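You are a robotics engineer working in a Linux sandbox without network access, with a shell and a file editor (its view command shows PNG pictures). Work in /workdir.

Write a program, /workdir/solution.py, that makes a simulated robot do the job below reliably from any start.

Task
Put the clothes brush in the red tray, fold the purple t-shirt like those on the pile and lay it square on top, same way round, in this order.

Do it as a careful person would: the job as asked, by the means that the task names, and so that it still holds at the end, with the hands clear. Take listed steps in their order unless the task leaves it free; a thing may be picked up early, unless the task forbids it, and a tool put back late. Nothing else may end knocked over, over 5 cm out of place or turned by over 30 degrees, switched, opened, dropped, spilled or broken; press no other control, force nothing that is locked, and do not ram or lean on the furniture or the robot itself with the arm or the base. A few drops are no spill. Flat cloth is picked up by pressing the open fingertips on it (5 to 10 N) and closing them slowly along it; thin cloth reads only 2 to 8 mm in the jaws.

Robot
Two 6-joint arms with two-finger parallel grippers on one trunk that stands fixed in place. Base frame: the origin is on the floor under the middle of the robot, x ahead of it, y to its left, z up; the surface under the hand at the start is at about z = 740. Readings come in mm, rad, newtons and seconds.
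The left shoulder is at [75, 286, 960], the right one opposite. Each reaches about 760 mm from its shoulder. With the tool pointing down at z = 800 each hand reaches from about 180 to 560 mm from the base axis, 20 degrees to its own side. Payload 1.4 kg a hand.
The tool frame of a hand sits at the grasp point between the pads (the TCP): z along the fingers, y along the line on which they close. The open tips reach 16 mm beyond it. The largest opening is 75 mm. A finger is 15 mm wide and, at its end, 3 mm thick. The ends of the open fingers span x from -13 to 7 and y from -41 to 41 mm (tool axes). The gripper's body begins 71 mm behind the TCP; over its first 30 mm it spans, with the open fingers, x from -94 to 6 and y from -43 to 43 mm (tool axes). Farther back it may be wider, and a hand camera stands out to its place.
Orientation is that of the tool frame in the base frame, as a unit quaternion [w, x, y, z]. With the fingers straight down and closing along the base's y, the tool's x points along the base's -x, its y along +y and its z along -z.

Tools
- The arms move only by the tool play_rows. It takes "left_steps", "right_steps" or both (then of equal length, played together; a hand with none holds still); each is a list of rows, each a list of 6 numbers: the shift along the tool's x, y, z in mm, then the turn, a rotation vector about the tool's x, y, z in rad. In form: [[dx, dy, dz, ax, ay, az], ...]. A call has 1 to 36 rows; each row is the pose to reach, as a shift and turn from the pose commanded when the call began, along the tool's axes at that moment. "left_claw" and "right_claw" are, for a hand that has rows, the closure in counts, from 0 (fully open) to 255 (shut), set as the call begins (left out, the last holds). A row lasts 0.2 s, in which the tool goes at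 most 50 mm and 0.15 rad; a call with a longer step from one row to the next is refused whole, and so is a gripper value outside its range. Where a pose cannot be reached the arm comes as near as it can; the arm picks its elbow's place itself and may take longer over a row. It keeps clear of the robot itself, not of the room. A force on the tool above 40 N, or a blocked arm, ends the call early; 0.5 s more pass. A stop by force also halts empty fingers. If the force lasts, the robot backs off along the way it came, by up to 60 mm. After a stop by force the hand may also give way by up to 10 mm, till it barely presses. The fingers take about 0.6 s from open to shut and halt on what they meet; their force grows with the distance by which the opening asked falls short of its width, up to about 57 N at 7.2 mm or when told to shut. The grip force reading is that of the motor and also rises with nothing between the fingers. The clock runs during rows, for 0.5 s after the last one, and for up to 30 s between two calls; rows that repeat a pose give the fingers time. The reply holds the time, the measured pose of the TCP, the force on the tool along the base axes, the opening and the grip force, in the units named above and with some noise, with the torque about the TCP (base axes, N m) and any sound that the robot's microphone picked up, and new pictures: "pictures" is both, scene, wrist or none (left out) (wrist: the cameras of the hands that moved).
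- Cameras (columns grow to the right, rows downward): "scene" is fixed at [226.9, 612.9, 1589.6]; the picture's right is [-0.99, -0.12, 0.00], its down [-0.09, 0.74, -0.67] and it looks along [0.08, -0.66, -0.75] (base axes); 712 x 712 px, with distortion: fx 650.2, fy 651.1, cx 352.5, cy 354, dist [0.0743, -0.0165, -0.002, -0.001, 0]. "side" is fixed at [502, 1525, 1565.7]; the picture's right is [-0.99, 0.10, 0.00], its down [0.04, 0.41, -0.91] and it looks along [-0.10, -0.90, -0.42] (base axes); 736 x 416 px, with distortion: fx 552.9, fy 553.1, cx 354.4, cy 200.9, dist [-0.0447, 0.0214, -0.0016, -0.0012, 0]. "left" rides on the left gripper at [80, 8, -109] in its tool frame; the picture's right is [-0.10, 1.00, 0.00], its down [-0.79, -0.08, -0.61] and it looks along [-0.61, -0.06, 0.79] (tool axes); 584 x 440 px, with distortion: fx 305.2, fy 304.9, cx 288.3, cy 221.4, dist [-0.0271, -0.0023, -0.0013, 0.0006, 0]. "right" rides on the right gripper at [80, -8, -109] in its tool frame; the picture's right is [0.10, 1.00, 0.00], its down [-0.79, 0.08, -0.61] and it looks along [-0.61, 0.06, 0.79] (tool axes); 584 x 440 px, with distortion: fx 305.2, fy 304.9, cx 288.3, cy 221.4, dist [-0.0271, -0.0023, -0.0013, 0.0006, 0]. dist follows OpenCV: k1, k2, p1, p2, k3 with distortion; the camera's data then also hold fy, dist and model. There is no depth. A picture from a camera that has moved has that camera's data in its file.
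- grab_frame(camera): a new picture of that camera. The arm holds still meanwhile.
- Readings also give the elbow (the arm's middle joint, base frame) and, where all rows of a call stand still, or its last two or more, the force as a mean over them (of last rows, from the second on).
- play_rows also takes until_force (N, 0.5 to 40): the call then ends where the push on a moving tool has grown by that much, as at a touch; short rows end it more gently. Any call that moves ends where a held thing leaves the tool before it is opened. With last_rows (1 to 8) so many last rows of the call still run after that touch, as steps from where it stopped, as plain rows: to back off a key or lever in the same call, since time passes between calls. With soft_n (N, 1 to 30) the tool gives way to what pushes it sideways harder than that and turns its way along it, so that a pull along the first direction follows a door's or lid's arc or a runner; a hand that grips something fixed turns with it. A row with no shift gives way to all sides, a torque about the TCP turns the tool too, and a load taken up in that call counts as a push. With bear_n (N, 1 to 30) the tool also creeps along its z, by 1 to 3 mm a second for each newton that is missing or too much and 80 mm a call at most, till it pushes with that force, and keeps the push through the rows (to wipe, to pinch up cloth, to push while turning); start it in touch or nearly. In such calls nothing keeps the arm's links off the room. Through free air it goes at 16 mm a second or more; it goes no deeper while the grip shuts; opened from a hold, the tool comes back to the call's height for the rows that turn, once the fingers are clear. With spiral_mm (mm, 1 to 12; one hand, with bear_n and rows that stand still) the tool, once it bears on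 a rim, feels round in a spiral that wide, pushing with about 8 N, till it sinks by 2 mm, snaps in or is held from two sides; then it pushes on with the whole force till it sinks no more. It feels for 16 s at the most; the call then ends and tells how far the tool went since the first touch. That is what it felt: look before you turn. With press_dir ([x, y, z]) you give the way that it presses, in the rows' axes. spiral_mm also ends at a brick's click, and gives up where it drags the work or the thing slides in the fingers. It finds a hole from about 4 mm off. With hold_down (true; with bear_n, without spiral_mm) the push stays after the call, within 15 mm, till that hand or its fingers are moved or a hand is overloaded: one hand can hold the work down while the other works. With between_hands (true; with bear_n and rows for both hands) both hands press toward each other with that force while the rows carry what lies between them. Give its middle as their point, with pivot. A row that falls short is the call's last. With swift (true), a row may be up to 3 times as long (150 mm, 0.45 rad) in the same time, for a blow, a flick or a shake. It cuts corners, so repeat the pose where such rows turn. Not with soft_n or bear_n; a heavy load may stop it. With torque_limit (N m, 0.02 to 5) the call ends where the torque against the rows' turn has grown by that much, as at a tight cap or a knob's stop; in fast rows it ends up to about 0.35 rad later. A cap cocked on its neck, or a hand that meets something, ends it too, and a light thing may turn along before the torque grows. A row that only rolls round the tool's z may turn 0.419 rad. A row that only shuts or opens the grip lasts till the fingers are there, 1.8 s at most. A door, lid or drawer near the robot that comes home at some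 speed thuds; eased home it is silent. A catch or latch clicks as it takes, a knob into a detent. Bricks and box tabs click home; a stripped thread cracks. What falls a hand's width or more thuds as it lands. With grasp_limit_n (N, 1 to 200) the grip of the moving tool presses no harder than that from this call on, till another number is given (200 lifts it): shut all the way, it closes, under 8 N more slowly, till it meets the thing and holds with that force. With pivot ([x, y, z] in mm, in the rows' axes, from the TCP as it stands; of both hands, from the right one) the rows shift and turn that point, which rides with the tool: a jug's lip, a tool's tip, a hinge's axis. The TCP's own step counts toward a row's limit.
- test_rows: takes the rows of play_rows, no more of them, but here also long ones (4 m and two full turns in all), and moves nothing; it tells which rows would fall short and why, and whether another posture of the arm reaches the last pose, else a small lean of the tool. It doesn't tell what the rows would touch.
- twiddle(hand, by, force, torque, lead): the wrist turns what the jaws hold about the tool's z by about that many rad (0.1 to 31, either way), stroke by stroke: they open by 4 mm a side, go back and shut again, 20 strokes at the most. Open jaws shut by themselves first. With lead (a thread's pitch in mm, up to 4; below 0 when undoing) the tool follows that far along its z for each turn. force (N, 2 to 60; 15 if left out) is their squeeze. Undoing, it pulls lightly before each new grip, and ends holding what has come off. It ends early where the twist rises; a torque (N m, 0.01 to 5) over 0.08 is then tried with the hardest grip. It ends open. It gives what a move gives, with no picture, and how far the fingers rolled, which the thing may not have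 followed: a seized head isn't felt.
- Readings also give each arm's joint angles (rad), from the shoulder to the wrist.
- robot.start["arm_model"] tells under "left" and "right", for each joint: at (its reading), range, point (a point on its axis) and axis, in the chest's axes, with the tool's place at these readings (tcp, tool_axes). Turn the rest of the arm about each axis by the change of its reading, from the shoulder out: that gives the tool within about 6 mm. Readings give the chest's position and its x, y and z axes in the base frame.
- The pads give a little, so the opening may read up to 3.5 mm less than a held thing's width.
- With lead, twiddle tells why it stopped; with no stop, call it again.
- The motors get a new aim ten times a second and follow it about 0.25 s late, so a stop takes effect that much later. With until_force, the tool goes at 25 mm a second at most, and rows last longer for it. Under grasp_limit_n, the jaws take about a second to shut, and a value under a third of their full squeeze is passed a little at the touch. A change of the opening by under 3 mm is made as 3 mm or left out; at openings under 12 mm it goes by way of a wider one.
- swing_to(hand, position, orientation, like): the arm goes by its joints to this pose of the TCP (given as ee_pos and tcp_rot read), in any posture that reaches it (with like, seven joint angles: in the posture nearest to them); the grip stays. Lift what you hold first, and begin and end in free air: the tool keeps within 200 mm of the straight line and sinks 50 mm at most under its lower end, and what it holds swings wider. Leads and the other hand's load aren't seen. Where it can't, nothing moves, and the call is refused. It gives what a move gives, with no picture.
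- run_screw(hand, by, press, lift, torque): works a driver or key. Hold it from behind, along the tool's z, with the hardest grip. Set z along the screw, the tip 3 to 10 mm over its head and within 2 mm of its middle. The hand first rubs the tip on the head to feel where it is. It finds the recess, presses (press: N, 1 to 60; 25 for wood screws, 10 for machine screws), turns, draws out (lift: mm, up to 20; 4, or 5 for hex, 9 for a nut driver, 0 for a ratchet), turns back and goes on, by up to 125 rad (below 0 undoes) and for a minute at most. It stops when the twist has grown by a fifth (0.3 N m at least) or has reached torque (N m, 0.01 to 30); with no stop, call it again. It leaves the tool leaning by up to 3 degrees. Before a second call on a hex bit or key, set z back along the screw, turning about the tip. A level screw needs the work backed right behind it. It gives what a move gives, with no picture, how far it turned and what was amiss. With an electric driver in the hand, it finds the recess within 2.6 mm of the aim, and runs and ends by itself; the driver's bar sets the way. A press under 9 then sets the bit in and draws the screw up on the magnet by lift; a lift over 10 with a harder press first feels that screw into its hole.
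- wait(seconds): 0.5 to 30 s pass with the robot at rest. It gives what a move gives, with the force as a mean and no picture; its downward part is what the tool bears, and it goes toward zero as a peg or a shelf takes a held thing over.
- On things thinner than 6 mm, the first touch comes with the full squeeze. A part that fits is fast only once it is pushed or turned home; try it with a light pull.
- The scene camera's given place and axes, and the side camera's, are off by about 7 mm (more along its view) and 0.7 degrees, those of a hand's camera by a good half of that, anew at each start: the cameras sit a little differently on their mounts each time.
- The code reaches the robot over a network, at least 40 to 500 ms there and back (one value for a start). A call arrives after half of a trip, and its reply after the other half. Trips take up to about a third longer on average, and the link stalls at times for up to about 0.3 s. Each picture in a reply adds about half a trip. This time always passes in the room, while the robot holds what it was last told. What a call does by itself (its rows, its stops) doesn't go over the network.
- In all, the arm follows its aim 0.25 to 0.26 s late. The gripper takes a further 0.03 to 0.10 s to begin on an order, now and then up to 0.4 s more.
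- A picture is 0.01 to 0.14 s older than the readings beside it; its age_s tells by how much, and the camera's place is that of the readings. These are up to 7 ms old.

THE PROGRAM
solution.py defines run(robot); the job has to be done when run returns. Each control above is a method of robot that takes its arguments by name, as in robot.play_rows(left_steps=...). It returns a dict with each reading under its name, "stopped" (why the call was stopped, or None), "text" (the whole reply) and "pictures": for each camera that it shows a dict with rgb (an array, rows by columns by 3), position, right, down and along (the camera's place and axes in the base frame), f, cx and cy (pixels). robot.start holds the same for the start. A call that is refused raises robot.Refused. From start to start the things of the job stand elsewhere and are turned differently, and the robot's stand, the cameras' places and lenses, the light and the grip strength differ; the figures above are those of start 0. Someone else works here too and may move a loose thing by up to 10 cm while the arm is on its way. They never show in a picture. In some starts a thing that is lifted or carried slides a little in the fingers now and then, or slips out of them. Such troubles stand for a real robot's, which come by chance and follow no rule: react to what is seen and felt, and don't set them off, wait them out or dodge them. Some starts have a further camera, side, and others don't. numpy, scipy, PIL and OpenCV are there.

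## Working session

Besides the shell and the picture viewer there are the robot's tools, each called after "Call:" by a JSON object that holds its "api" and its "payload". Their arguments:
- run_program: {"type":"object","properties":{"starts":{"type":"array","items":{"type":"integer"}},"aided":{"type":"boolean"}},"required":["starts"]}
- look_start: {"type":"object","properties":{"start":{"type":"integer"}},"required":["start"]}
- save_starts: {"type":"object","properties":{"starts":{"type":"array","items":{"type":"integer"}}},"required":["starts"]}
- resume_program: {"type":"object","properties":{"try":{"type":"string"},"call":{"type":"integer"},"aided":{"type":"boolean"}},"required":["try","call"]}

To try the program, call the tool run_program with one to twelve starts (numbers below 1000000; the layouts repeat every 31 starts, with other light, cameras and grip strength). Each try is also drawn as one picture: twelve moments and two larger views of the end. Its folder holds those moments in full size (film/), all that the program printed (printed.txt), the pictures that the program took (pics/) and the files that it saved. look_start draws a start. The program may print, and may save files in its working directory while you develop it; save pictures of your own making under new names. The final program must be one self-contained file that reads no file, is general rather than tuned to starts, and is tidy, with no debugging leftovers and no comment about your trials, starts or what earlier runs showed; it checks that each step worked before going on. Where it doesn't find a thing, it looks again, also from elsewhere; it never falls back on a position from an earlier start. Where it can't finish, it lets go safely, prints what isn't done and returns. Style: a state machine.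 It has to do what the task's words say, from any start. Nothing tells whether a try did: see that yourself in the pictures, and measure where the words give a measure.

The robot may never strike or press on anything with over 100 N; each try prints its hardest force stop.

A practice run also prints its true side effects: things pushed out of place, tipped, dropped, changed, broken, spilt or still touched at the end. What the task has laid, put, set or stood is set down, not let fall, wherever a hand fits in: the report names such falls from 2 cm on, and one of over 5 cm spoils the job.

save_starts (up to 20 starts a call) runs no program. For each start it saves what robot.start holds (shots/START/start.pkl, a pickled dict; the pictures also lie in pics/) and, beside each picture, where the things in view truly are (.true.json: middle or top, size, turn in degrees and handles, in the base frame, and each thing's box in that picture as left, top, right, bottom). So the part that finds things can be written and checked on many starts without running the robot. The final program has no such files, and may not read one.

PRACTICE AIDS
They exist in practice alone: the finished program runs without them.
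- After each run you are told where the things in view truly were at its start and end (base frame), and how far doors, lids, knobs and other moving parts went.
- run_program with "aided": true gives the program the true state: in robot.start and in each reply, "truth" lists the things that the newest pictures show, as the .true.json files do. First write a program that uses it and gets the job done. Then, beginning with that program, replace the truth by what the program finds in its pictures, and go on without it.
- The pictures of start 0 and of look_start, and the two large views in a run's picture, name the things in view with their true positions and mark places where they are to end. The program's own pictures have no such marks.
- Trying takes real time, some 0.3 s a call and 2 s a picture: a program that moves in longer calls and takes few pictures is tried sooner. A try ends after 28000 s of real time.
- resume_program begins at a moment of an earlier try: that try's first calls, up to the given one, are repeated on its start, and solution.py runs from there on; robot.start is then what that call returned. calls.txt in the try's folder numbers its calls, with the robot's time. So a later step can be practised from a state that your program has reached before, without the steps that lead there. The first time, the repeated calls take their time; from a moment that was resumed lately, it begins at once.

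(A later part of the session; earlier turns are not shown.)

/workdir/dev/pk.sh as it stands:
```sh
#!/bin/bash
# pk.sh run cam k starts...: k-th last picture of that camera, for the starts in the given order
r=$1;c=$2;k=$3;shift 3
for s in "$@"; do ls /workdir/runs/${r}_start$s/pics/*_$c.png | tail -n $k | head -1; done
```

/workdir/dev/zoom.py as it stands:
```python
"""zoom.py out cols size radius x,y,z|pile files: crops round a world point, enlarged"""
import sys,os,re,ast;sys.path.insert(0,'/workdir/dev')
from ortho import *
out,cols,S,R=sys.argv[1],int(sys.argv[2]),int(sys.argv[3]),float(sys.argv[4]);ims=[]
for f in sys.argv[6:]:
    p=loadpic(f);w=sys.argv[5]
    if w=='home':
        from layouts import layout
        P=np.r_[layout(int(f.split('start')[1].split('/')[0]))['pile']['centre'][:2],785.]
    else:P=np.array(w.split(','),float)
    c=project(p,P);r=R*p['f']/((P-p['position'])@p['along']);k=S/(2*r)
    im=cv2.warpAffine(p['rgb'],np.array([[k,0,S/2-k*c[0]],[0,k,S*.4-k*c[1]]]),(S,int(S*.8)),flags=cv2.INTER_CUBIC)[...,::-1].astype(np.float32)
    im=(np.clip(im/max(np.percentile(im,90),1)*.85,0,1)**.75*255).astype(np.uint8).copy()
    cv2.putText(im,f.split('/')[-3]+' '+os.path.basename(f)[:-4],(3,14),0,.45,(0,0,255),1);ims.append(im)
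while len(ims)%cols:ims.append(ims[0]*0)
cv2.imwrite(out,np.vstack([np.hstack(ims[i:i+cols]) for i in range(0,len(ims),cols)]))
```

View /workdir/view/a.png

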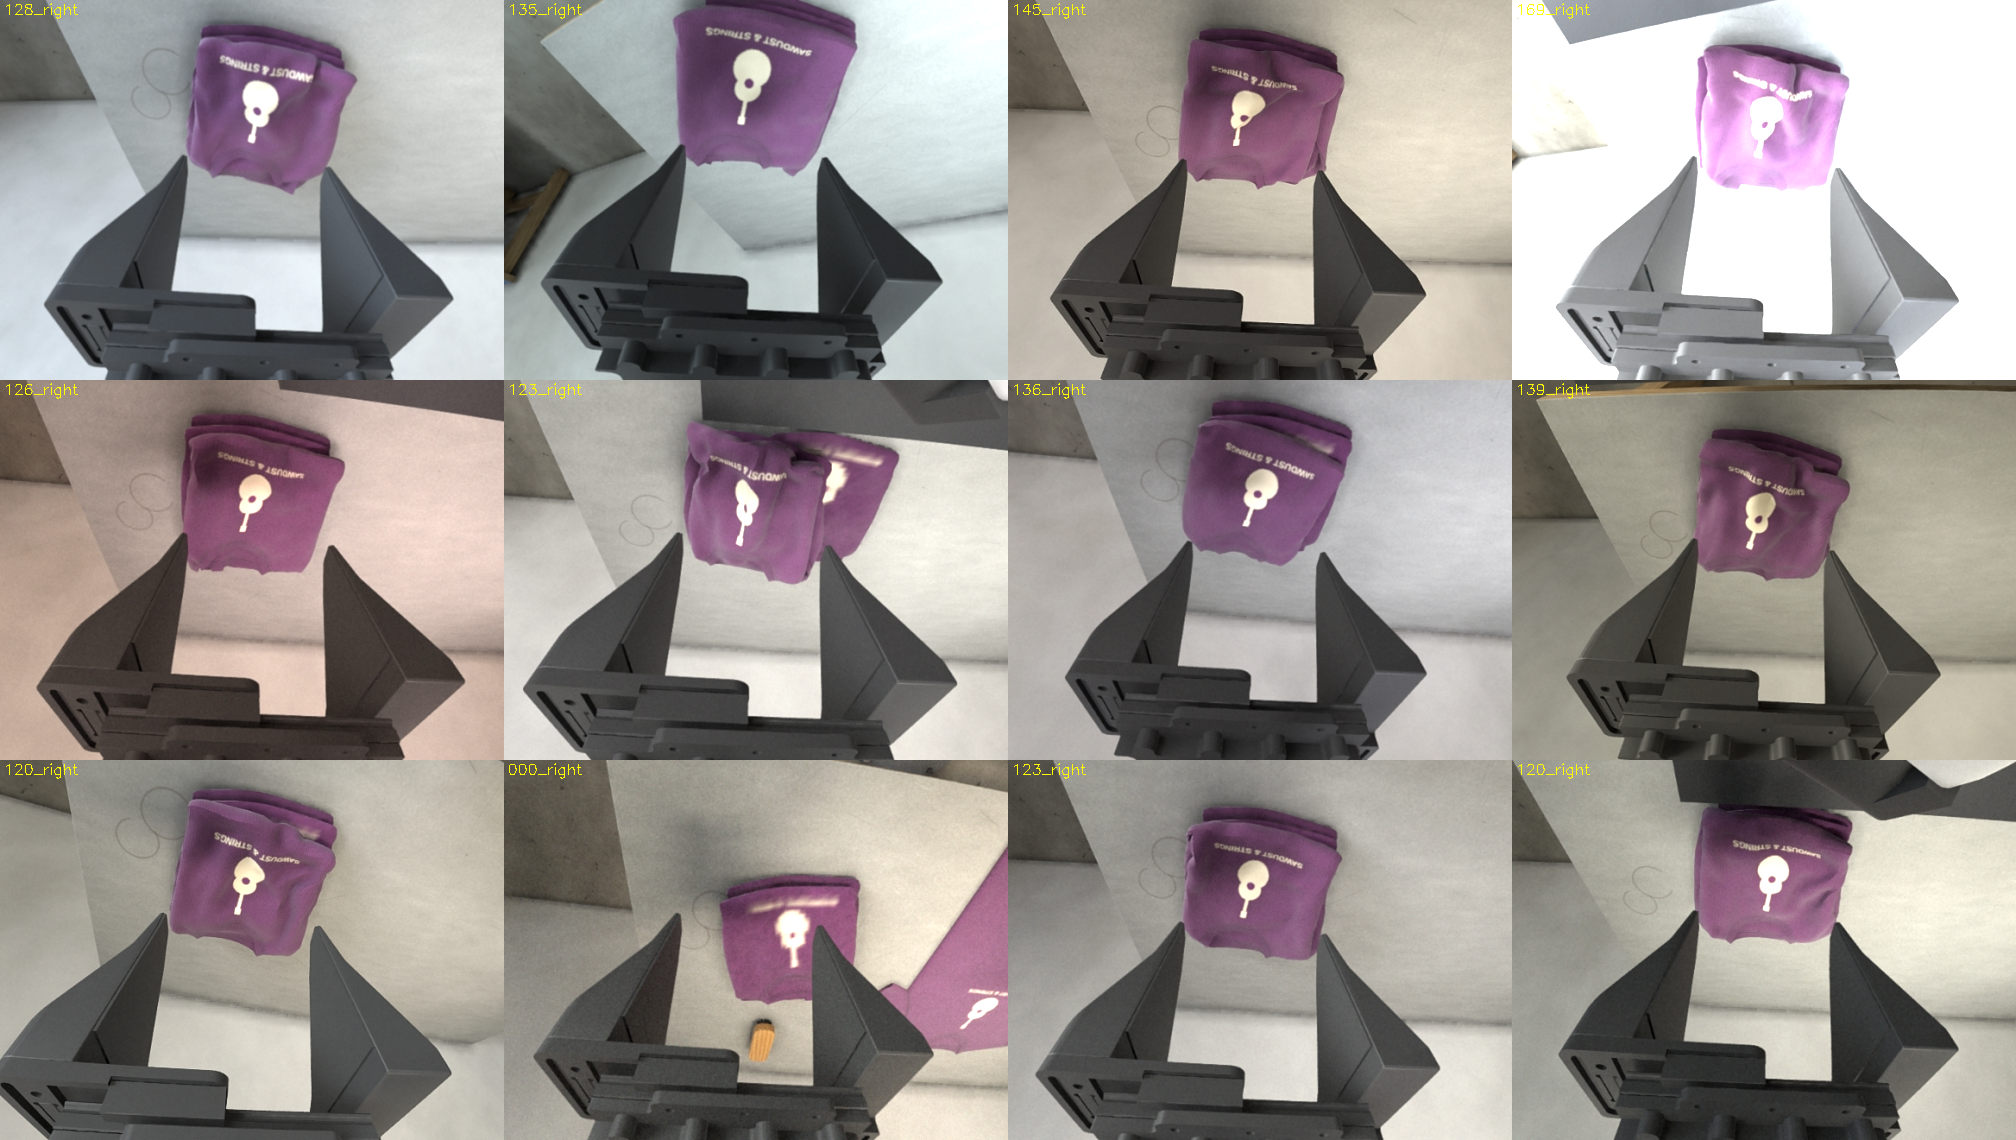

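View /workdir/runs/020_start25/film.png

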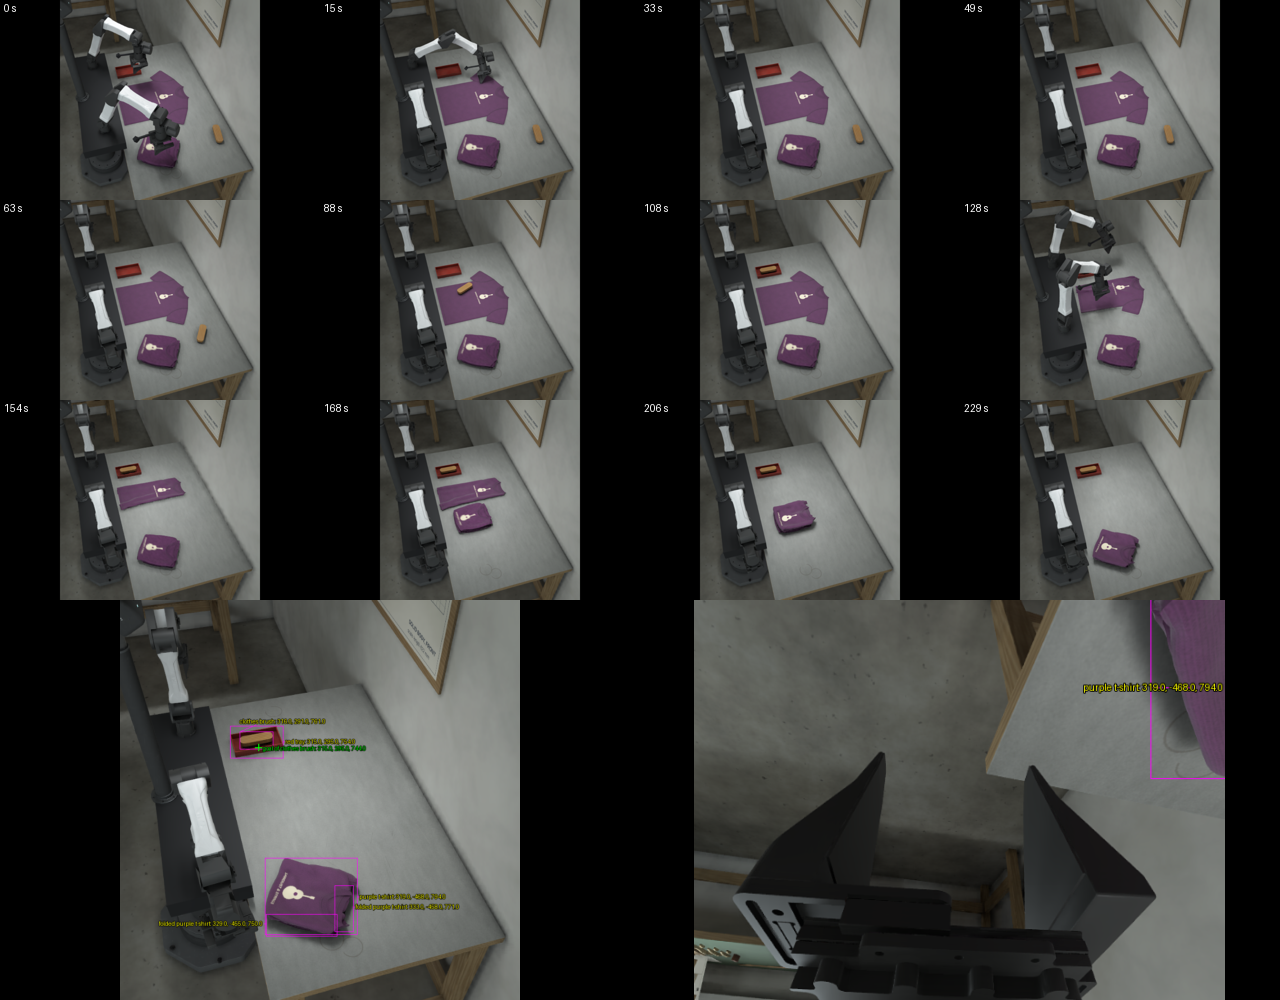

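```bash
cd /workdir; python3 -c "
import json
for t in json.load(open('shots/0/pics/000_scene.true.json'))['things']: print(t)
"; ls runs/020_start25/film; head -c 1500 runs/020_start25/calls.txt; for s in 10 14; do echo == $s; sed -n '/STATE fold_onto_pile/,$p' runs/020_start$s/log.txt | cut -c1-230 | grep -v 'truth red\|truth clothes' | sed -n '/STATE check_stack/,$p'; done
```

```text
{'name': 'clothes brush', 'centre': [711.0, -438.0, 757.0], 'size': [44.0, 130.0, 34.0], 'yaw': -27.0, 'tilt': 0, 'foot_top_z': [740.0, 774.0], 'box': [147, 199, 202, 246]}
{'name': 'red tray', 'top': [315.0, 295.0, 744.0], 'size': [102.0, 182.0], 'yaw': -90.0}
{'name': 'purple t-shirt', 'centre': [444.0, -40.0, 742.0], 'corners': [[184.0, -222.0, 743.0], [571.0, -315.0, 743.0], [571.0, 234.0, 743.0], [184.0, 142.0, 742.0]], 'top_z': 747.0, 'own_corners': [[184.0, 142.0, 742.0], [184.0, -222.0, 743.0], [571.0, -315.0, 743.0], [571.0, 234.0, 743.0]], 'lies_open': 1.0, 'neck': [668.0, -40.0, 742.0], 'box': [110, 270, 427, 541]}
{'name': 'folded purple t-shirt', 'centre': [428.0, -477.0, 771.0], 'size': [215.0, 244.0, 21.0], 'yaw': -96.0, 'tilt': 0, 'foot_top_z': [761.0, 781.0], 'box': [248, 214, 366, 248]}
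{'name': 'folded purple t-shirt', 'centre': [425.0, -478.0, 750.0], 'size': [215.0, 244.0, 21.0], 'yaw': -99.0, 'tilt': 0, 'foot_top_z': [738.0, 762.0], 'box': [251, 233, 373, 260]}
{'name': 'red tray', 'centre': [315.0, 295.0, 754.0], 'size': [110.0, 190.0, 28.0], 'yaw': -90.0, 'tilt': 0, 'foot_top_z': [740.0, 768.0], 'box': [225, 541, 387, 653]}
00_0s.png
01_15s.png
02_33s.png
03_49s.png
04_63s.png
05_88s.png
06_108s.png
07_128s.png
08_154s.png
09_168s.png
10_206s.png
11_229s.png
1 3.9 s play_rows
2 4.0 s grab_frame
3 8.4 s play_rows
4 9.7 s play_rows
5 9.8 s grab_frame
6 11.1 s play_rows
7 13.2 s play_rows
8 14.4 s play_rows
9 14.6 s grab_frame
10 15.9 s play_rows
11 21.0 s play_rows
12 22.2 s play_rows
13 22.4 s grab_frame
14 23.7 s play_rows
15 25.8 s play_rows
16 27.2 s play_rows
17 27.3 s grab_frame
18 28.6 s play_rows
19 33.3 s play_rows
20 33.4 s grab_frame
21 38.8 s play_rows
22 38.9 s grab_frame
23 40.5 s play_rows
24 42.6 s play_rows
25 44.4 s play_rows
26 48.9 s play_rows
27 49.0 s grab_frame
28 54.2 s play_rows
29 54.3 s grab_frame
30 55.8 s play_rows
31 57.9 s play_rows
32 59.7 s play_rows
33 63.3 s play_rows
34 63.5 s grab_frame
35 68.0 s play_rows
36 68.2 s grab_frame
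37 69.5 s play_rows
38 70.3 s play_rows
39 71.9 s play_rows
40 73.1 s play_rows
41 78.2 s play_rows
42 79.8 s play_rows
43 80.8 s play_rows
44 82.5 s play_rows
45 87.7 s play_rows
46 87.8 s grab_frame
47 92.6 s play_rows
48 92.7 s grab_frame
49 94.1 s play_rows
50 94.9 s play_rows
51 96.5 s play_rows
52 97.7 s play_rows
53 100.4 s play_rows
54 100.5 s grab_frame
55 102.2 s play_rows
56 103.7 s play_rows
57 105.3 s play_rows
58 108.2 s play_rows
59 108.3 s grab_frame
60 108.6 s grab_frame
61 113.9 s play_rows
62 114.0 s grab_frame
63 115.3 s play_rows
64 117.9 s play_rows
65 120.6 s play_rows
66 123.9 s play_rows
67 125.2 s play_rows
68 127.6 s play_rows
69 130.9 s play_rows
70 131.0 s grab_frame
71 136.3 s play_rows
72 136.4 s grab_frame
73 137.7 s play_rows
74 140.3 s pla== 10
STATE check_stack 185.9 cpu 3.4
   truth shirt {'own_corners': [[424.0, -101.0, 783.0], [427.0, -244.0, 787.0], [354.0, -152.0, 797.0], [358.0, -242.0, 801.0]], 'corners': [[224.0, -313.0, 786.0], [447.0, -283.0, 793.0], [430.0, -93.0, 786.0], [210.0, -148.0, 82
STATE return_pile 185.9 cpu 3.4
[74] move<travel<push_pile<return_pile rows=24 t=191.6 real=6 stop=None
    right tip [331.3 -58.9 816.3] off [-2.4  0.3 -0.5] lag [0. 0. 0.] rot [ 0.2  0.3 -0.3] F [-3.8, -5.4, -0.2] w 75.1 0.1
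has_moved ('pile',) False
[75] move<push_pile<return_pile<g rows=4 t=193.3 real=2 stop=None
    right tip [335.6 -54.6 754.9] off [1.9 4.5 3.1] lag [ 2.4 -0.3  0. ] rot [ 0.4  0.1 -0.3] F [-1.0, -2.0, 0.6] w 75.1 0.0
[76] move<push_pile<return_pile<g rows=18 t=197.6 real=57 stop=None
    right tip [ 341.4 -268.7  755.7] off [6.1 1.5 3.9] lag [ 2.4 -0.3 -1.5] rot [-0.5 -0.6  0.4] F [2.0, 3.4, 3.5] w 75.1 0.0
[77] move<shift<settle<push_pile rows=1 t=198.4 real=10 stop=None
    right tip [ 341.4 -268.5  755.9] off [6.1 1.7 4.1] lag [-3.8 -1.8 -5.5] rot [-0.1 -1.6  0.5] F [2.1, 3.9, 8.1] w 74.8 0.0
[78] move<push_pile<return_pile<g rows=6 t=200.3 real=13 stop=None
    right tip [ 300.3 -250.1  895.7] off [-1.4 -2.  -6.1] lag [-3.8 -1.8 -5.5] rot [-0.4  0.4  0. ] F [-1.3, -0.3, -2.2] w 75.1 0.1
[79] move<travel<park<check_stack rows=21 t=205.2 real=6 stop=None
    right tip [  85.6 -573.6  904.3] off [ 1.8 -1.8  0.1] lag [0. 0. 0.] rot [0.3 0.3 0.5] F [1.4, -0.9, 1.2] w 75.1 0.1
[80] move<travel<closeups<check_stack rows=11 t=208.1 real=5 stop=None
    right tip [ 180.7 -382.6 1013.4] off [ 0.6 -0.8 -1. ] lag [0. 0. 0.] rot [-0.1  0.4 -0.5] F [-0.6, -0.1, -1.1] w 75.1 0.0
[81] move<travel<park<closeups rows=10 t=211.2 real=3 stop=None
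    right tip [  84.8 -570.5  904.3] off [1.  1.2 0. ] lag [0. 0. 0.] rot [ 0.5 -0.1  0.4] F [0.6, 3.0, -1.8] w 75.1 0.0
STATE check_stack 211.2 cpu 3.6
   truth shirt {'own_corners': [[428.0, -291.0, 802.0], [409.0, -432.0, 777.0], [351.0, -333.0, 806.0], [340.0, -421.0, 792.0]], 'corners': [[422.0, -474.0, 776.0], [435.0, -284.0, 805.0], [217.0, -300.0, 818.0], [197.0, -466.0, 7
   truth folded purple t-shirt [323.0, -378.0, 770.0] -4.0 11
   truth folded purple t-shirt [323.0, -279.0, 750.0] -3.0 0
== 14
STATE check_stack 195.4 cpu 3.9
   truth shirt {'own_corners': [[512.0, -211.0, 774.0], [502.0, -313.0, 785.0], [431.0, -228.0, 790.0], [399.0, -298.0, 801.0]], 'corners': [[465.0, -358.0, 788.0], [510.0, -166.0, 767.0], [292.0, -147.0, 792.0], [267.0, -331.0, 8
STATE return_pile 195.4 cpu 3.9
[71] move<travel<push_pile<return_pile rows=24 t=201.4 real=7 stop=None
    right tip [358.8 -85.2 818. ] off [-3.5  0.   1.2] lag [0. 0. 0.] rot [ 0.   0.2 -0.1] F [-0.9, -1.2, 2.1] w 74.8 0.1
has_moved ('pile',) False
[72] move<push_pile<return_pile<g rows=4 t=203.5 real=2 stop=None
    right tip [365.7 -82.5 753.5] off [3.5 2.7 1.7] lag [ 3.5 -0.   0. ] rot [ 0.5 -0.1 -0.1] F [-0.7, 0.3, 0.6] w 74.8 0.1
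[73] move<push_pile<return_pile<g rows=10 t=206.2 real=32 stop=stopped in row 10 (right hand): the force on the tool passed its limit at 40 N (the readings are from after the stop); the commanded pose is now the measured one
    right tip [ 386.  -208.3  750.7] off [ 7.4 46.2 -1.1] lag [ 3.5 -0.  -0.8] rot [0. 0. 0.] F [-0.4, 0.1, 0.9] w 74.8 0.0
    > stopped in row 10 (right hand): the force on the tool passed its limit at 40 N (the readings are from after the stop); the commanded pose is now the measured one
TROUBLE return_pile the move was stopped: stopped in row 10 (right hand): the force on the tool passed its limit at 40 N (the readings are from after the stop); the commanded pose is now the measured one
STATE let_go 206.2 cpu 4.0
[74] move<let_go<g<<module> rows=5 t=208.1 real=14 stop=None
    right tip [ 387.4 -209.2  870. ] off [ 1.4 -1.  -4.3] lag [ 3.5 -0.  -0.8] rot [-0.2  0.6 -0.1] F [-2.7, -0.9, -0.4] w 74.8 0.0
[75] move<travel<park<let_go rows=21 t=213.2 real=6 stop=None
    right tip [  82.8 -572.2  907. ] off [-0.9 -0.5  2.8] lag [0. 0. 0.] rot [0.1 0.5 0.4] F [0.9, 0.0, -1.1] w 74.8 0.1
[76] move<travel<closeups<check_stack rows=12 t=217.5 real=3 stop=None
    right tip [ 229.1 -234.1 1013.2] off [ 0.4 -0.4 -1.1] lag [0. 0. 0.] rot [0.1 0.3 0.2] F [-1.5, -0.9, -1.0] w 74.8 0.0
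[77] move<travel<park<closeups rows=11 t=221.4 real=3 stop=None
    right tip [  84.4 -570.9  904.7] off [0.6 0.8 0.5] lag [0. 0. 0.] rot [0.1 0.3 0. ] F [-0.4, 4.0, -1.2] w 74.8 0.0
STATE check_stack 221.4 cpu 4.0
   truth shirt {'own_corners': [[522.0, -306.0, 773.0], [502.0, -408.0, 784.0], [440.0, -317.0, 789.0], [401.0, -383.0, 802.0]], 'corners': [[461.0, -449.0, 785.0], [523.0, -262.0, 766.0], [310.0, -219.0, 790.0], [262.0, -402.0, 8
   truth folded purple t-shirt [381.0, -313.0, 771.0] -3.0 0
   truth folded purple t-shirt [376.0, -317.0, 750.0] -5.0 0
STATE return_pile 221.4 cpu 4.0
[78] move<travel<push_pile<return_pile rows=24 t=227.6 real=5 stop=None
    right tip [359.3 -84.4 818.8] off [-2.9  0.8  2. ] lag [0. 0. 0.] rot [ 0.2  0.4 -0.1] F [-2.3, -2.5, 0.6] w 74.8 0.1
has_moved ('pile',) False
[79] move<push_pile<return_pile<g rows=4 t=229.7 real=2 stop=None
    right tip [363.8 -83.3 754.5] off [1.6 2.  2.7] lag [ 2.9 -0.8  0. ] rot [ 0.6  0.1 -0.1] F [-0.5, 0.6, 0.8] w 74.8 0.0
[80] move<push_pile<return_pile<g rows=10 t=232.5 real=11 stop=None
    right tip [ 386.9 -243.2  750.1] off [ 8.3 11.3 -1.7] lag [ 2.9 -0.8 -1.3] rot [ 2.1 -1.  -0.2] F [1.9, 3.7, 2.5] w 74.8 0.0
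[81] move<shift<settle<push_pile rows=1 t=233.7 real=8 stop=None
    right tip [ 378.3 -256.4  750. ] off [-0.2 -1.9 -1.8] lag [ -5.4 -12.2   0.4] rot [ 1.9 -0.8  0.1] F [1.9, 3.6, -1.4] w 74.8 0.0
[82] move<push_pile<return_pile<g rows=6 t=235.7 real=7 stop=None
    right tip [ 336.1 -244.5  896.9] off [ -7.5 -11.5  -4.9] lag [ -5.4 -12.2   0.4] rot [ 0.5  0.7 -0.2] F [2.8, 0.1, -1.5] w 74.8 0.0
[83] move<travel<park<check_stack rows=22 t=241.1 real=6 stop=None
    right tip [  84.  -571.9  903.8] off [ 0.2 -0.2 -0.4] lag [0. 0. 0.] rot [0.2 0.2 0.3] F [0.8, -0.6, 0.4] w 74.8 0.1
[84] move<travel<closeups<check_stack rows=12 t=244.3 real=4 stop=None
    right tip [ 245.1 -373.3 1011.6] off [ 0.6  0.1 -2.7] lag [0. 0. 0.] rot [ 0.1  0.5 -0.3] F [0.3, -1.5, -0.2] w 74.8 0.0
[85] move<travel<park<closeups rows=11 t=248.4 real=3 stop=None
    right tip [  86.2 -570.4  905.2] off [2.4 1.4 1. ] lag [0. 0. 0.] rot [-0.1 -0.3  0.6] F [-0.7, 3.3, -0.7] w 74.8 0.0
STATE check_stack 248.4 cpu 4.2
   truth shirt {'own_corners': [[525.0, -352.0, 773.0], [506.0, -454.0, 784.0], [444.0, -362.0, 789.0], [405.0, -429.0, 802.0]], 'corners': [[497.0, -473.0, 777.0], [527.0, -307.0, 766.0], [313.0, -266.0, 790.0], [266.0, -449.0, 8
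   truth folded purple t-shirt [384.0, -359.0, 771.0] -3.0 0
   truth folded purple t-shirt [380.0, -364.0, 750.0] -4.0 0
```

```bash
cd /workdir; for s in 0 25 22 1 2 10 14 24 30 18 28; do echo == $s $(grep -m1 variant runs/020_start$s/log.txt | cut -d'}' -f1); sed -n '/STATE fold_onto_pile/,/STATE check_stack/p' runs/020_start$s/log.txt | grep -A2 'section\|grip<' | grep -v '^--\|^\[' | cut -c1-200 | grep -v 'off \[ *[-0-9. ]*\] lag \[0. 0. 0.\].*w 7[45]'; done
```

```text
== 0 variant {
section (array([458. ,  30. ,  -3.8]), np.float64(200.68456961575117))
    left tip [469.8  71.6 741.7] off [ 8.4 -8.6 18.8] lag [0. 0. 0.] rot [-2.7 -1.5 -0.5] F [-2.3, 0.0, 4.7] w 6.2 33.6
    right tip [464.4 -12.3 744.5] off [ 9.7  7.9 24.2] lag [0. 0. 0.] rot [ 1.9 -1.8 -0. ] F [-2.9, -2.6, 8.2] w 6.0 34.1
    left tip [ 321.4 -182.3  809.4] off [1.1 0.9 3.8] lag [-2.8 -0.4  0.5] rot [-0.2 -0.7 -0.1] F [-0.4, 0.1, 1.0] w 31.2 0.0
    right tip [ 328.1 -267.9  805.4] off [ 2.5 -0.8  2.2] lag [-1.  -1.2 -0.8] rot [-0.1 -0.9  0.2] F [-0.4, -0.4, 0.6] w 30.7 0.2
== 25 variant {'MIDDLE_INSET': 60
section (array([445.3,  24.3,   0. ]), np.float64(200.08370942628832))
    left tip [457.3  51.6 746.5] off [ 12.  -12.7  23.7] lag [0. 0. 0.] rot [-4.2 -2.2 -0.6] F [-1.5, 0.4, 5.9] w 6.5 42.6
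    right tip [451.   -8.7 745.1] off [ 5.7  7.1 24.7] lag [0. 0. 0.] rot [ 1.5 -0.9 -0.3] F [-2.4, -2.1, 7.8] w 5.5 32.2
    left tip [ 276.2 -198.8  803.5] off [-7.   1.4 -2.1] lag [ -5.    0.8 -13.8] rot [-0.4 -0.  -1.1] F [-5.2, 10.4, 5.5] w 30.2 0.1
    right tip [ 288.4 -277.2  802.9] off [  2.4 -16.4  -0.3] lag [ 0.7 11.1  3. ] rot [-4.9  0.3 -5.7] F [4.5, -10.5, -4.1] w 31.0 0.0
== 22 variant {'HEM_PINCH': (26, 104), 'SHOULDER_PINCH': (460, 96)
section (array([451.7,  23.5,   1.1]), np.float64(199.39124947313272))
    left tip [465.1  62.3 747.7] off [ 14.4 -10.9  24.8] lag [0. 0. 0.] rot [-3.8 -3.  -0.5] F [-2.4, 0.7, 6.1] w 4.7 50.3
    right tip [459.3 -18.5 745.9] off [ 6.6  7.7 25.5] lag [0. 0. 0.] rot [ 2.  -1.3 -0.4] F [-2.1, -1.6, 8.8] w 6.8 39.2
    left tip [469.   57.7 747.3] off [ 18.3 -15.5  31.4] lag [0. 0. 0.] rot [-4.9 -4.1 -0.9] F [-0.1, 0.4, 8.7] w 5.8 47.3
    left tip [ 280.4 -186.1  805. ] off [-3.4  1.  -0.6] lag [-3.4  0.4 -6.3] rot [ 0.2 -0.4 -0.4] F [-3.6, 6.6, 2.3] w 30.6 0.0
    right tip [ 288.8 -268.8  804.4] off [ 1.8 -5.   1.1] lag [-2.8  5.2 -1. ] rot [-1.7 -0.7 -1.7] F [1.4, -3.7, -1.1] w 30.4 0.1
== 1 variant {'MIDDLE_INSET': 42
section (array([434. ,  22.9,   0.7]), np.float64(195.86665382118395))
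    left tip [447.2  65.2 746.4] off [ 13.9 -13.7  23.6] lag [0. 0. 0.] rot [-4.1 -2.9 -0.9] F [-0.9, 1.8, 6.8] w 6.5 43.4
    right tip [442.  -26.9 743.1] off [ 7.3  6.1 22.7] lag [0. 0. 0.] rot [ 1.5 -1.4 -0.2] F [-4.0, -1.7, 7.7] w 6.2 41.4
    left tip [ 278.  -174.5  809. ] off [-2.4 -1.6  3.4] lag [-2.6 -1.4  2. ] rot [-0.3 -0.4 -0.1] F [-0.5, 0.6, 1.1] w 31.2 0.0
    right tip [ 264.7 -262.2  805.6] off [0.1 1.6 2.3] lag [-1.7  1.5  0.5] rot [ 0.2 -0.5 -0.1] F [0.1, -0.6, 0.6] w 31.2 0.1
== 2 variant {'HEM_PINCH': (26, 112), 'SHOULDER_PINCH': (460, 86)
section (array([448. ,  17.2,  -2.8]), np.float64(201.16476970200046))
    left tip [459.7  57.1 742.8] off [  9.2 -10.6  19.9] lag [0. 0. 0.] rot [-3.4 -2.  -0.6] F [-0.1, 0.8, 6.3] w 6.2 42.8
    right tip [453.2 -25.  745.8] off [ 7.6  8.3 25.4] lag [0. 0. 0.] rot [ 2.  -1.5 -0.3] F [-1.6, -0.4, 9.5] w 6.4 46.2
    left tip [ 258.1 -182.2  806.1] off [ 0.4 -1.4  0.6] lag [-3.9 -0.7 -4.3] rot [-0.3 -0.8  0.5] F [0.7, 0.3, 1.0] w 31.1 0.0
    right tip [ 259.2 -262.3  803.3] off [-1.6  0.8  0.1] lag [-2.3  0.8 -0.6] rot [ 0.  -0.2 -0.2] F [0.7, 0.5, 0.7] w 31.3 0.0
== 10 variant {'FLAP_DRAG': 40
section (array([445.7,  28.8,  -3.4]), np.float64(192.8097938047303))
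    left tip [456.8  67.4 739.1] off [ 8.4 -7.6 16.2] lag [0. 0. 0.] rot [-2.9 -1.6 -0.4] F [-1.4, 0.6, 3.9] w 5.4 32.1
    right tip [456.8  -7.6 743.9] off [13.9  9.9 23.5] lag [0. 0. 0.] rot [ 2.  -2.6 -0.1] F [-1.9, -0.8, 7.8] w 6.5 47.3
    left tip [ 242.4 -170.8  807.2] off [2.  0.1 1.6] lag [-0.6 -0.7 -0.8] rot [-0.2 -0.7 -0.1] F [0.0, 0.9, -0.2] w 31.3 0.1
    right tip [ 246.1 -245.5  804.7] off [1.9 0.5 1.5] lag [-1.1 -1.1 -1.3] rot [ 0.1 -0.8 -0.1] F [-1.2, -0.6, 0.7] w 30.9 0.0
== 14 variant {'HEM_PINCH': (26, 100), 'SHOULDER_PINCH': (460, 100), 'MIDDLE_INSET': 55
section (array([442.1,  26.4,  -1.1]), np.float64(183.83412380841423))
    left tip [455.1  52.5 759.9] off [ 12.2 -10.8  37. ] lag [0. 0. 0.] rot [-6.3 -1.   0.1] F [1.5, 4.3, 10.2] w 5.5 38.4
    right tip [445.7 -12.8 747.9] off [ 4.3 -2.3 27.5] lag [0. 0. 0.] rot [ 0.5  0.  -0.9] F [-0.1, -4.5, 13.5] w 6.4 37.1
    left tip [ 282.7 -198.6  808.7] off [0.7 0.6 3.1] lag [ -2.9   6.1 -22.1] rot [-2.7 -0.3 -1.5] F [-3.2, 14.3, 9.3] w 31.0 0.2
    right tip [ 279.7 -283.7  800.8] off [ -4.2 -18.6  -2.4] lag [ 1.7 19.8  5.8] rot [-8.9  0.9 -4.5] F [2.9, -13.7, -8.0] w 31.0 0.2
== 24 variant {'MIDDLE_DEPTH': 22
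section (array([450.6,  22.3,   2.8]), np.float64(212.0226174635224))
    left tip [468.7  64.9 754.6] off [ 20.8 -13.3  25.8] lag [0. 0. 0.] rot [-3.8 -4.7 -0.6] F [0.4, -0.4, 6.8] w 6.2 33.8
    right tip [467.9 -26.6 746.1] off [14.6  7.  19.7] lag [0. 0. 0.] rot [ 1.8 -2.9 -0.1] F [0.2, -0.1, 5.6] w 6.8 34.6
    left tip [ 278.2 -166.2  812.4] off [ 4.3 -6.4  6.8] lag [-4.3  0.1 -5. ] rot [-2.  -1.7  0.2] F [1.7, 0.9, 0.8] w 31.1 0.1
    right tip [ 280.8 -248.4  805.1] off [4.1 2.9 1.9] lag [-3.8  1.5 -4.6] rot [ 0.1 -1.6 -0.1] F [0.6, 0.1, 0.8] w 30.5 0.0
== 30 variant {'LAY_DRAG': 0
section (array([431.6,  30.8,  -0.9]), np.float64(203.00890403232324))
    left tip [442.8  71.  748.5] off [ 10.3 -11.2  25.6] lag [0. 0. 0.] rot [-4.5 -1.9 -0.6] F [-1.8, 0.8, 8.5] w 6.3 44.5
    right tip [440.6 -10.4 746.4] off [ 9.8 10.3 26. ] lag [0. 0. 0.] rot [ 2.4 -1.9 -0.1] F [-2.5, -2.0, 10.3] w 6.7 41.5
    left tip [ 293.1 -193.5  807. ] off [ 3.  -1.9  1.4] lag [-3.2 -1.3 -3.5] rot [-0.4 -0.6  0.6] F [-0.3, 0.8, 0.3] w 31.2 0.0
    right tip [ 293.2 -274.5  802. ] off [-1.9 -1.5 -1.3] lag [-2.6 -1.4 -1.8] rot [-0.1 -0.2  0.1] F [-0.4, 0.6, 1.0] w 31.4 0.0
== 18 variant {'LAY_PITCH': 35
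section (array([437. ,  27.4,  -1.5]), np.float64(191.45777311198037))
    left tip [447.6  62.9 743.7] off [  9.4 -10.2  20.9] lag [0. 0. 0.] rot [-3.5 -1.8 -0.7] F [-1.3, 0.1, 6.6] w 6.6 40.0
    right tip [445.   -7.9 746. ] off [ 9.2 10.4 25.6] lag [0. 0. 0.] rot [ 2.3 -1.7 -0. ] F [-2.1, -1.4, 8.3] w 6.6 36.9
    left tip [ 292.2 -210.1  809. ] off [ 3.  -0.4  4. ] lag [ -3.9  -0.1 -12.5] rot [-2.  -0.5  1. ] F [-2.1, 9.2, 6.1] w 30.4 0.0
    right tip [ 303.2 -295.5  801. ] off [  0.5 -16.2  -2. ] lag [-0.8  9.3  3.1] rot [-6.2  0.1 -3.6] F [3.2, -8.1, -6.3] w 31.1 1.6
== 28 variant {'LAY_PITCH': 0
section (array([443.2,  28.9,  -1.7]), np.float64(193.9218838871478))
    left tip [455.1  60.4 751.8] off [ 10.5 -15.4  28.9] lag [0. 0. 0.] rot [-5.2 -1.8 -0.9] F [-4.1, 1.3, 9.4] w 6.8 41.2
    right tip [451.4  -6.3 744.1] off [ 9.6 11.8 23.7] lag [0. 0. 0.] rot [ 2.6 -1.8  0.1] F [-0.6, -0.2, 8.4] w 6.1 43.1
    left tip [ 257.3 -180.8  807.1] off [0.8 6.  1.2] lag [ -2.    1.5 -12.4] rot [-0.6 -0.1 -0.7] F [-1.3, 10.7, 6.2] w 30.6 0.0
    right tip [ 254.2 -264.4  802.7] off [ -1.2 -10.8  -0.7] lag [ 2.7 16.4  4.6] rot [-6.7  0.3 -1.3] F [0.3, -9.7, -4.8] w 31.0 0.0
```

```bash
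cd /workdir; python3 dev/zoom.py view/a.png 4 500 210 home $(dev/pk.sh 020 scene 1 0 25 22 1 2 10 14 24 30 18 28); for s in 0 25 22 1 2 10 14 24 30 18 28; do grep 'truth shirt' runs/020_start$s/log.txt | tail -1 | cut -c16-; grep 'truth folded' runs/020_start$s/log.txt | tail -2 | tr '\n' ' '; echo; done
```

```text
{'own_corners': [[565.0, -390.0, 784.0], [513.0, -541.0, 789.0], [440.0, -414.0, 791.0], [450.0, -471.0, 800.0]], 'corners': [[517.0, -582.0, 769.0], [564.0, -384.0, 775.0], [329.0, -347.0, 814.0], [293.0, -532.0, 787.0]], 'neck': [517.0, -485.0, 800.0], 'top_z': 824.0}
   truth folded purple t-shirt [418.0, -461.0, 771.0] -9.0 0    truth folded purple t-shirt [416.0, -471.0, 750.0] -10.0 0 
{'own_corners': [[474.0, -470.0, 793.0], [403.0, -594.0, 777.0], [360.0, -432.0, 797.0], [346.0, -511.0, 801.0]], 'corners': [[387.0, -604.0, 810.0], [476.0, -448.0, 784.0], [286.0, -333.0, 808.0], [185.0, -508.0, 808.0]], 'neck': [405.0, -547.0, 798.0], 'top_z': 822.0}
   truth folded purple t-shirt [333.0, -458.0, 771.0] -30.0 0    truth folded purple t-shirt [329.0, -455.0, 750.0] -32.0 0 
{'own_corners': [[493.0, -226.0, 758.0], [489.0, -435.0, 792.0], [407.0, -323.0, 786.0], [403.0, -384.0, 803.0]], 'corners': [[484.0, -461.0, 786.0], [493.0, -226.0, 758.0], [280.0, -240.0, 801.0], [247.0, -424.0, 792.0]], 'neck': [482.0, -389.0, 795.0], 'top_z': 820.0}
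   truth folded purple t-shirt [374.0, -343.0, 771.0] -5.0 0    truth folded purple t-shirt [372.0, -350.0, 750.0] -7.0 0 
{'own_corners': [[491.0, -191.0, 758.0], [449.0, -364.0, 792.0], [375.0, -273.0, 795.0], [396.0, -303.0, 801.0]], 'corners': [[428.0, -389.0, 786.0], [497.0, -194.0, 767.0], [271.0, -156.0, 798.0], [209.0, -322.0, 803.0]], 'neck': [442.0, -315.0, 799.0], 'top_z': 826.0}
   truth folded purple t-shirt [353.0, -282.0, 771.0] -16.0 0    truth folded purple t-shirt [353.0, -282.0, 750.0] -17.0 0 
{'own_corners': [[476.0, -324.0, 763.0], [477.0, -535.0, 792.0], [368.0, -381.0, 791.0], [396.0, -460.0, 788.0]], 'corners': [[236.0, -520.0, 807.0], [471.0, -542.0, 785.0], [476.0, -324.0, 763.0], [246.0, -333.0, 804.0]], 'neck': [456.0, -459.0, 790.0], 'top_z': 818.0}
   truth folded purple t-shirt [346.0, -441.0, 771.0] -2.0 0    truth folded purple t-shirt [344.0, -443.0, 750.0] -3.0 0 
{'own_corners': [[428.0, -291.0, 802.0], [409.0, -432.0, 777.0], [351.0, -333.0, 806.0], [340.0, -421.0, 792.0]], 'corners': [[422.0, -474.0, 776.0], [435.0, -284.0, 805.0], [217.0, -300.0, 818.0], [197.0, -466.0, 764.0]], 'neck': [430.0, -388.0, 785.0], 'top_z': 840.0}
   truth folded purple t-shirt [323.0, -378.0, 770.0] -4.0 11    truth folded purple t-shirt [323.0, -279.0, 750.0] -3.0 0 
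{'own_corners': [[525.0, -352.0, 773.0], [506.0, -454.0, 784.0], [444.0, -362.0, 789.0], [405.0, -429.0, 802.0]], 'corners': [[497.0, -473.0, 777.0], [527.0, -307.0, 766.0], [313.0, -266.0, 790.0], [266.0, -449.0, 809.0]], 'neck': [493.0, -410.0, 792.0], 'top_z': 817.0}
   truth folded purple t-shirt [384.0, -359.0, 771.0] -3.0 0    truth folded purple t-shirt [380.0, -364.0, 750.0] -4.0 0 
{'own_corners': [[498.0, -176.0, 742.0], [467.0, -358.0, 794.0], [395.0, -273.0, 788.0], [418.0, -281.0, 801.0]], 'corners': [[466.0, -379.0, 792.0], [502.0, -168.0, 747.0], [291.0, -156.0, 796.0], [235.0, -339.0, 793.0]], 'neck': [470.0, -319.0, 788.0], 'top_z': 822.0}
   truth folded purple t-shirt [366.0, -275.0, 771.0] -10.0 0    truth folded purple t-shirt [364.0, -280.0, 750.0] -12.0 0 
{'own_corners': [[502.0, -401.0, 805.0], [524.0, -575.0, 786.0], [457.0, -475.0, 804.0], [442.0, -517.0, 786.0]], 'corners': [[304.0, -617.0, 798.0], [522.0, -616.0, 796.0], [502.0, -401.0, 805.0], [302.0, -439.0, 810.0]], 'neck': [524.0, -514.0, 785.0], 'top_z': 826.0}
   truth folded purple t-shirt [406.0, -507.0, 771.0] 9.0 0    truth folded purple t-shirt [408.0, -506.0, 750.0] 9.0 0 
{'own_corners': [[519.0, -317.0, 785.0], [513.0, -532.0, 766.0], [424.0, -378.0, 796.0], [435.0, -450.0, 786.0]], 'corners': [[509.0, -541.0, 762.0], [519.0, -317.0, 785.0], [301.0, -313.0, 808.0], [274.0, -500.0, 803.0]], 'neck': [502.0, -446.0, 788.0], 'top_z': 825.0}
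   truth folded purple t-shirt [396.0, -412.0, 771.0] -4.0 0    truth folded purple t-shirt [393.0, -418.0, 750.0] -6.0 0 
{'own_corners': [[443.0, -238.0, 759.0], [418.0, -421.0, 792.0], [374.0, -315.0, 789.0], [348.0, -351.0, 791.0]], 'corners': [[408.0, -460.0, 778.0], [446.0, -238.0, 770.0], [226.0, -245.0, 815.0], [198.0, -426.0, 794.0]], 'neck': [435.0, -351.0, 787.0], 'top_z': 824.0}
   truth folded purple t-shirt [326.0, -337.0, 771.0] -3.0 0    truth folded purple t-shirt [324.0, -341.0, 750.0] -6.0 0 
```

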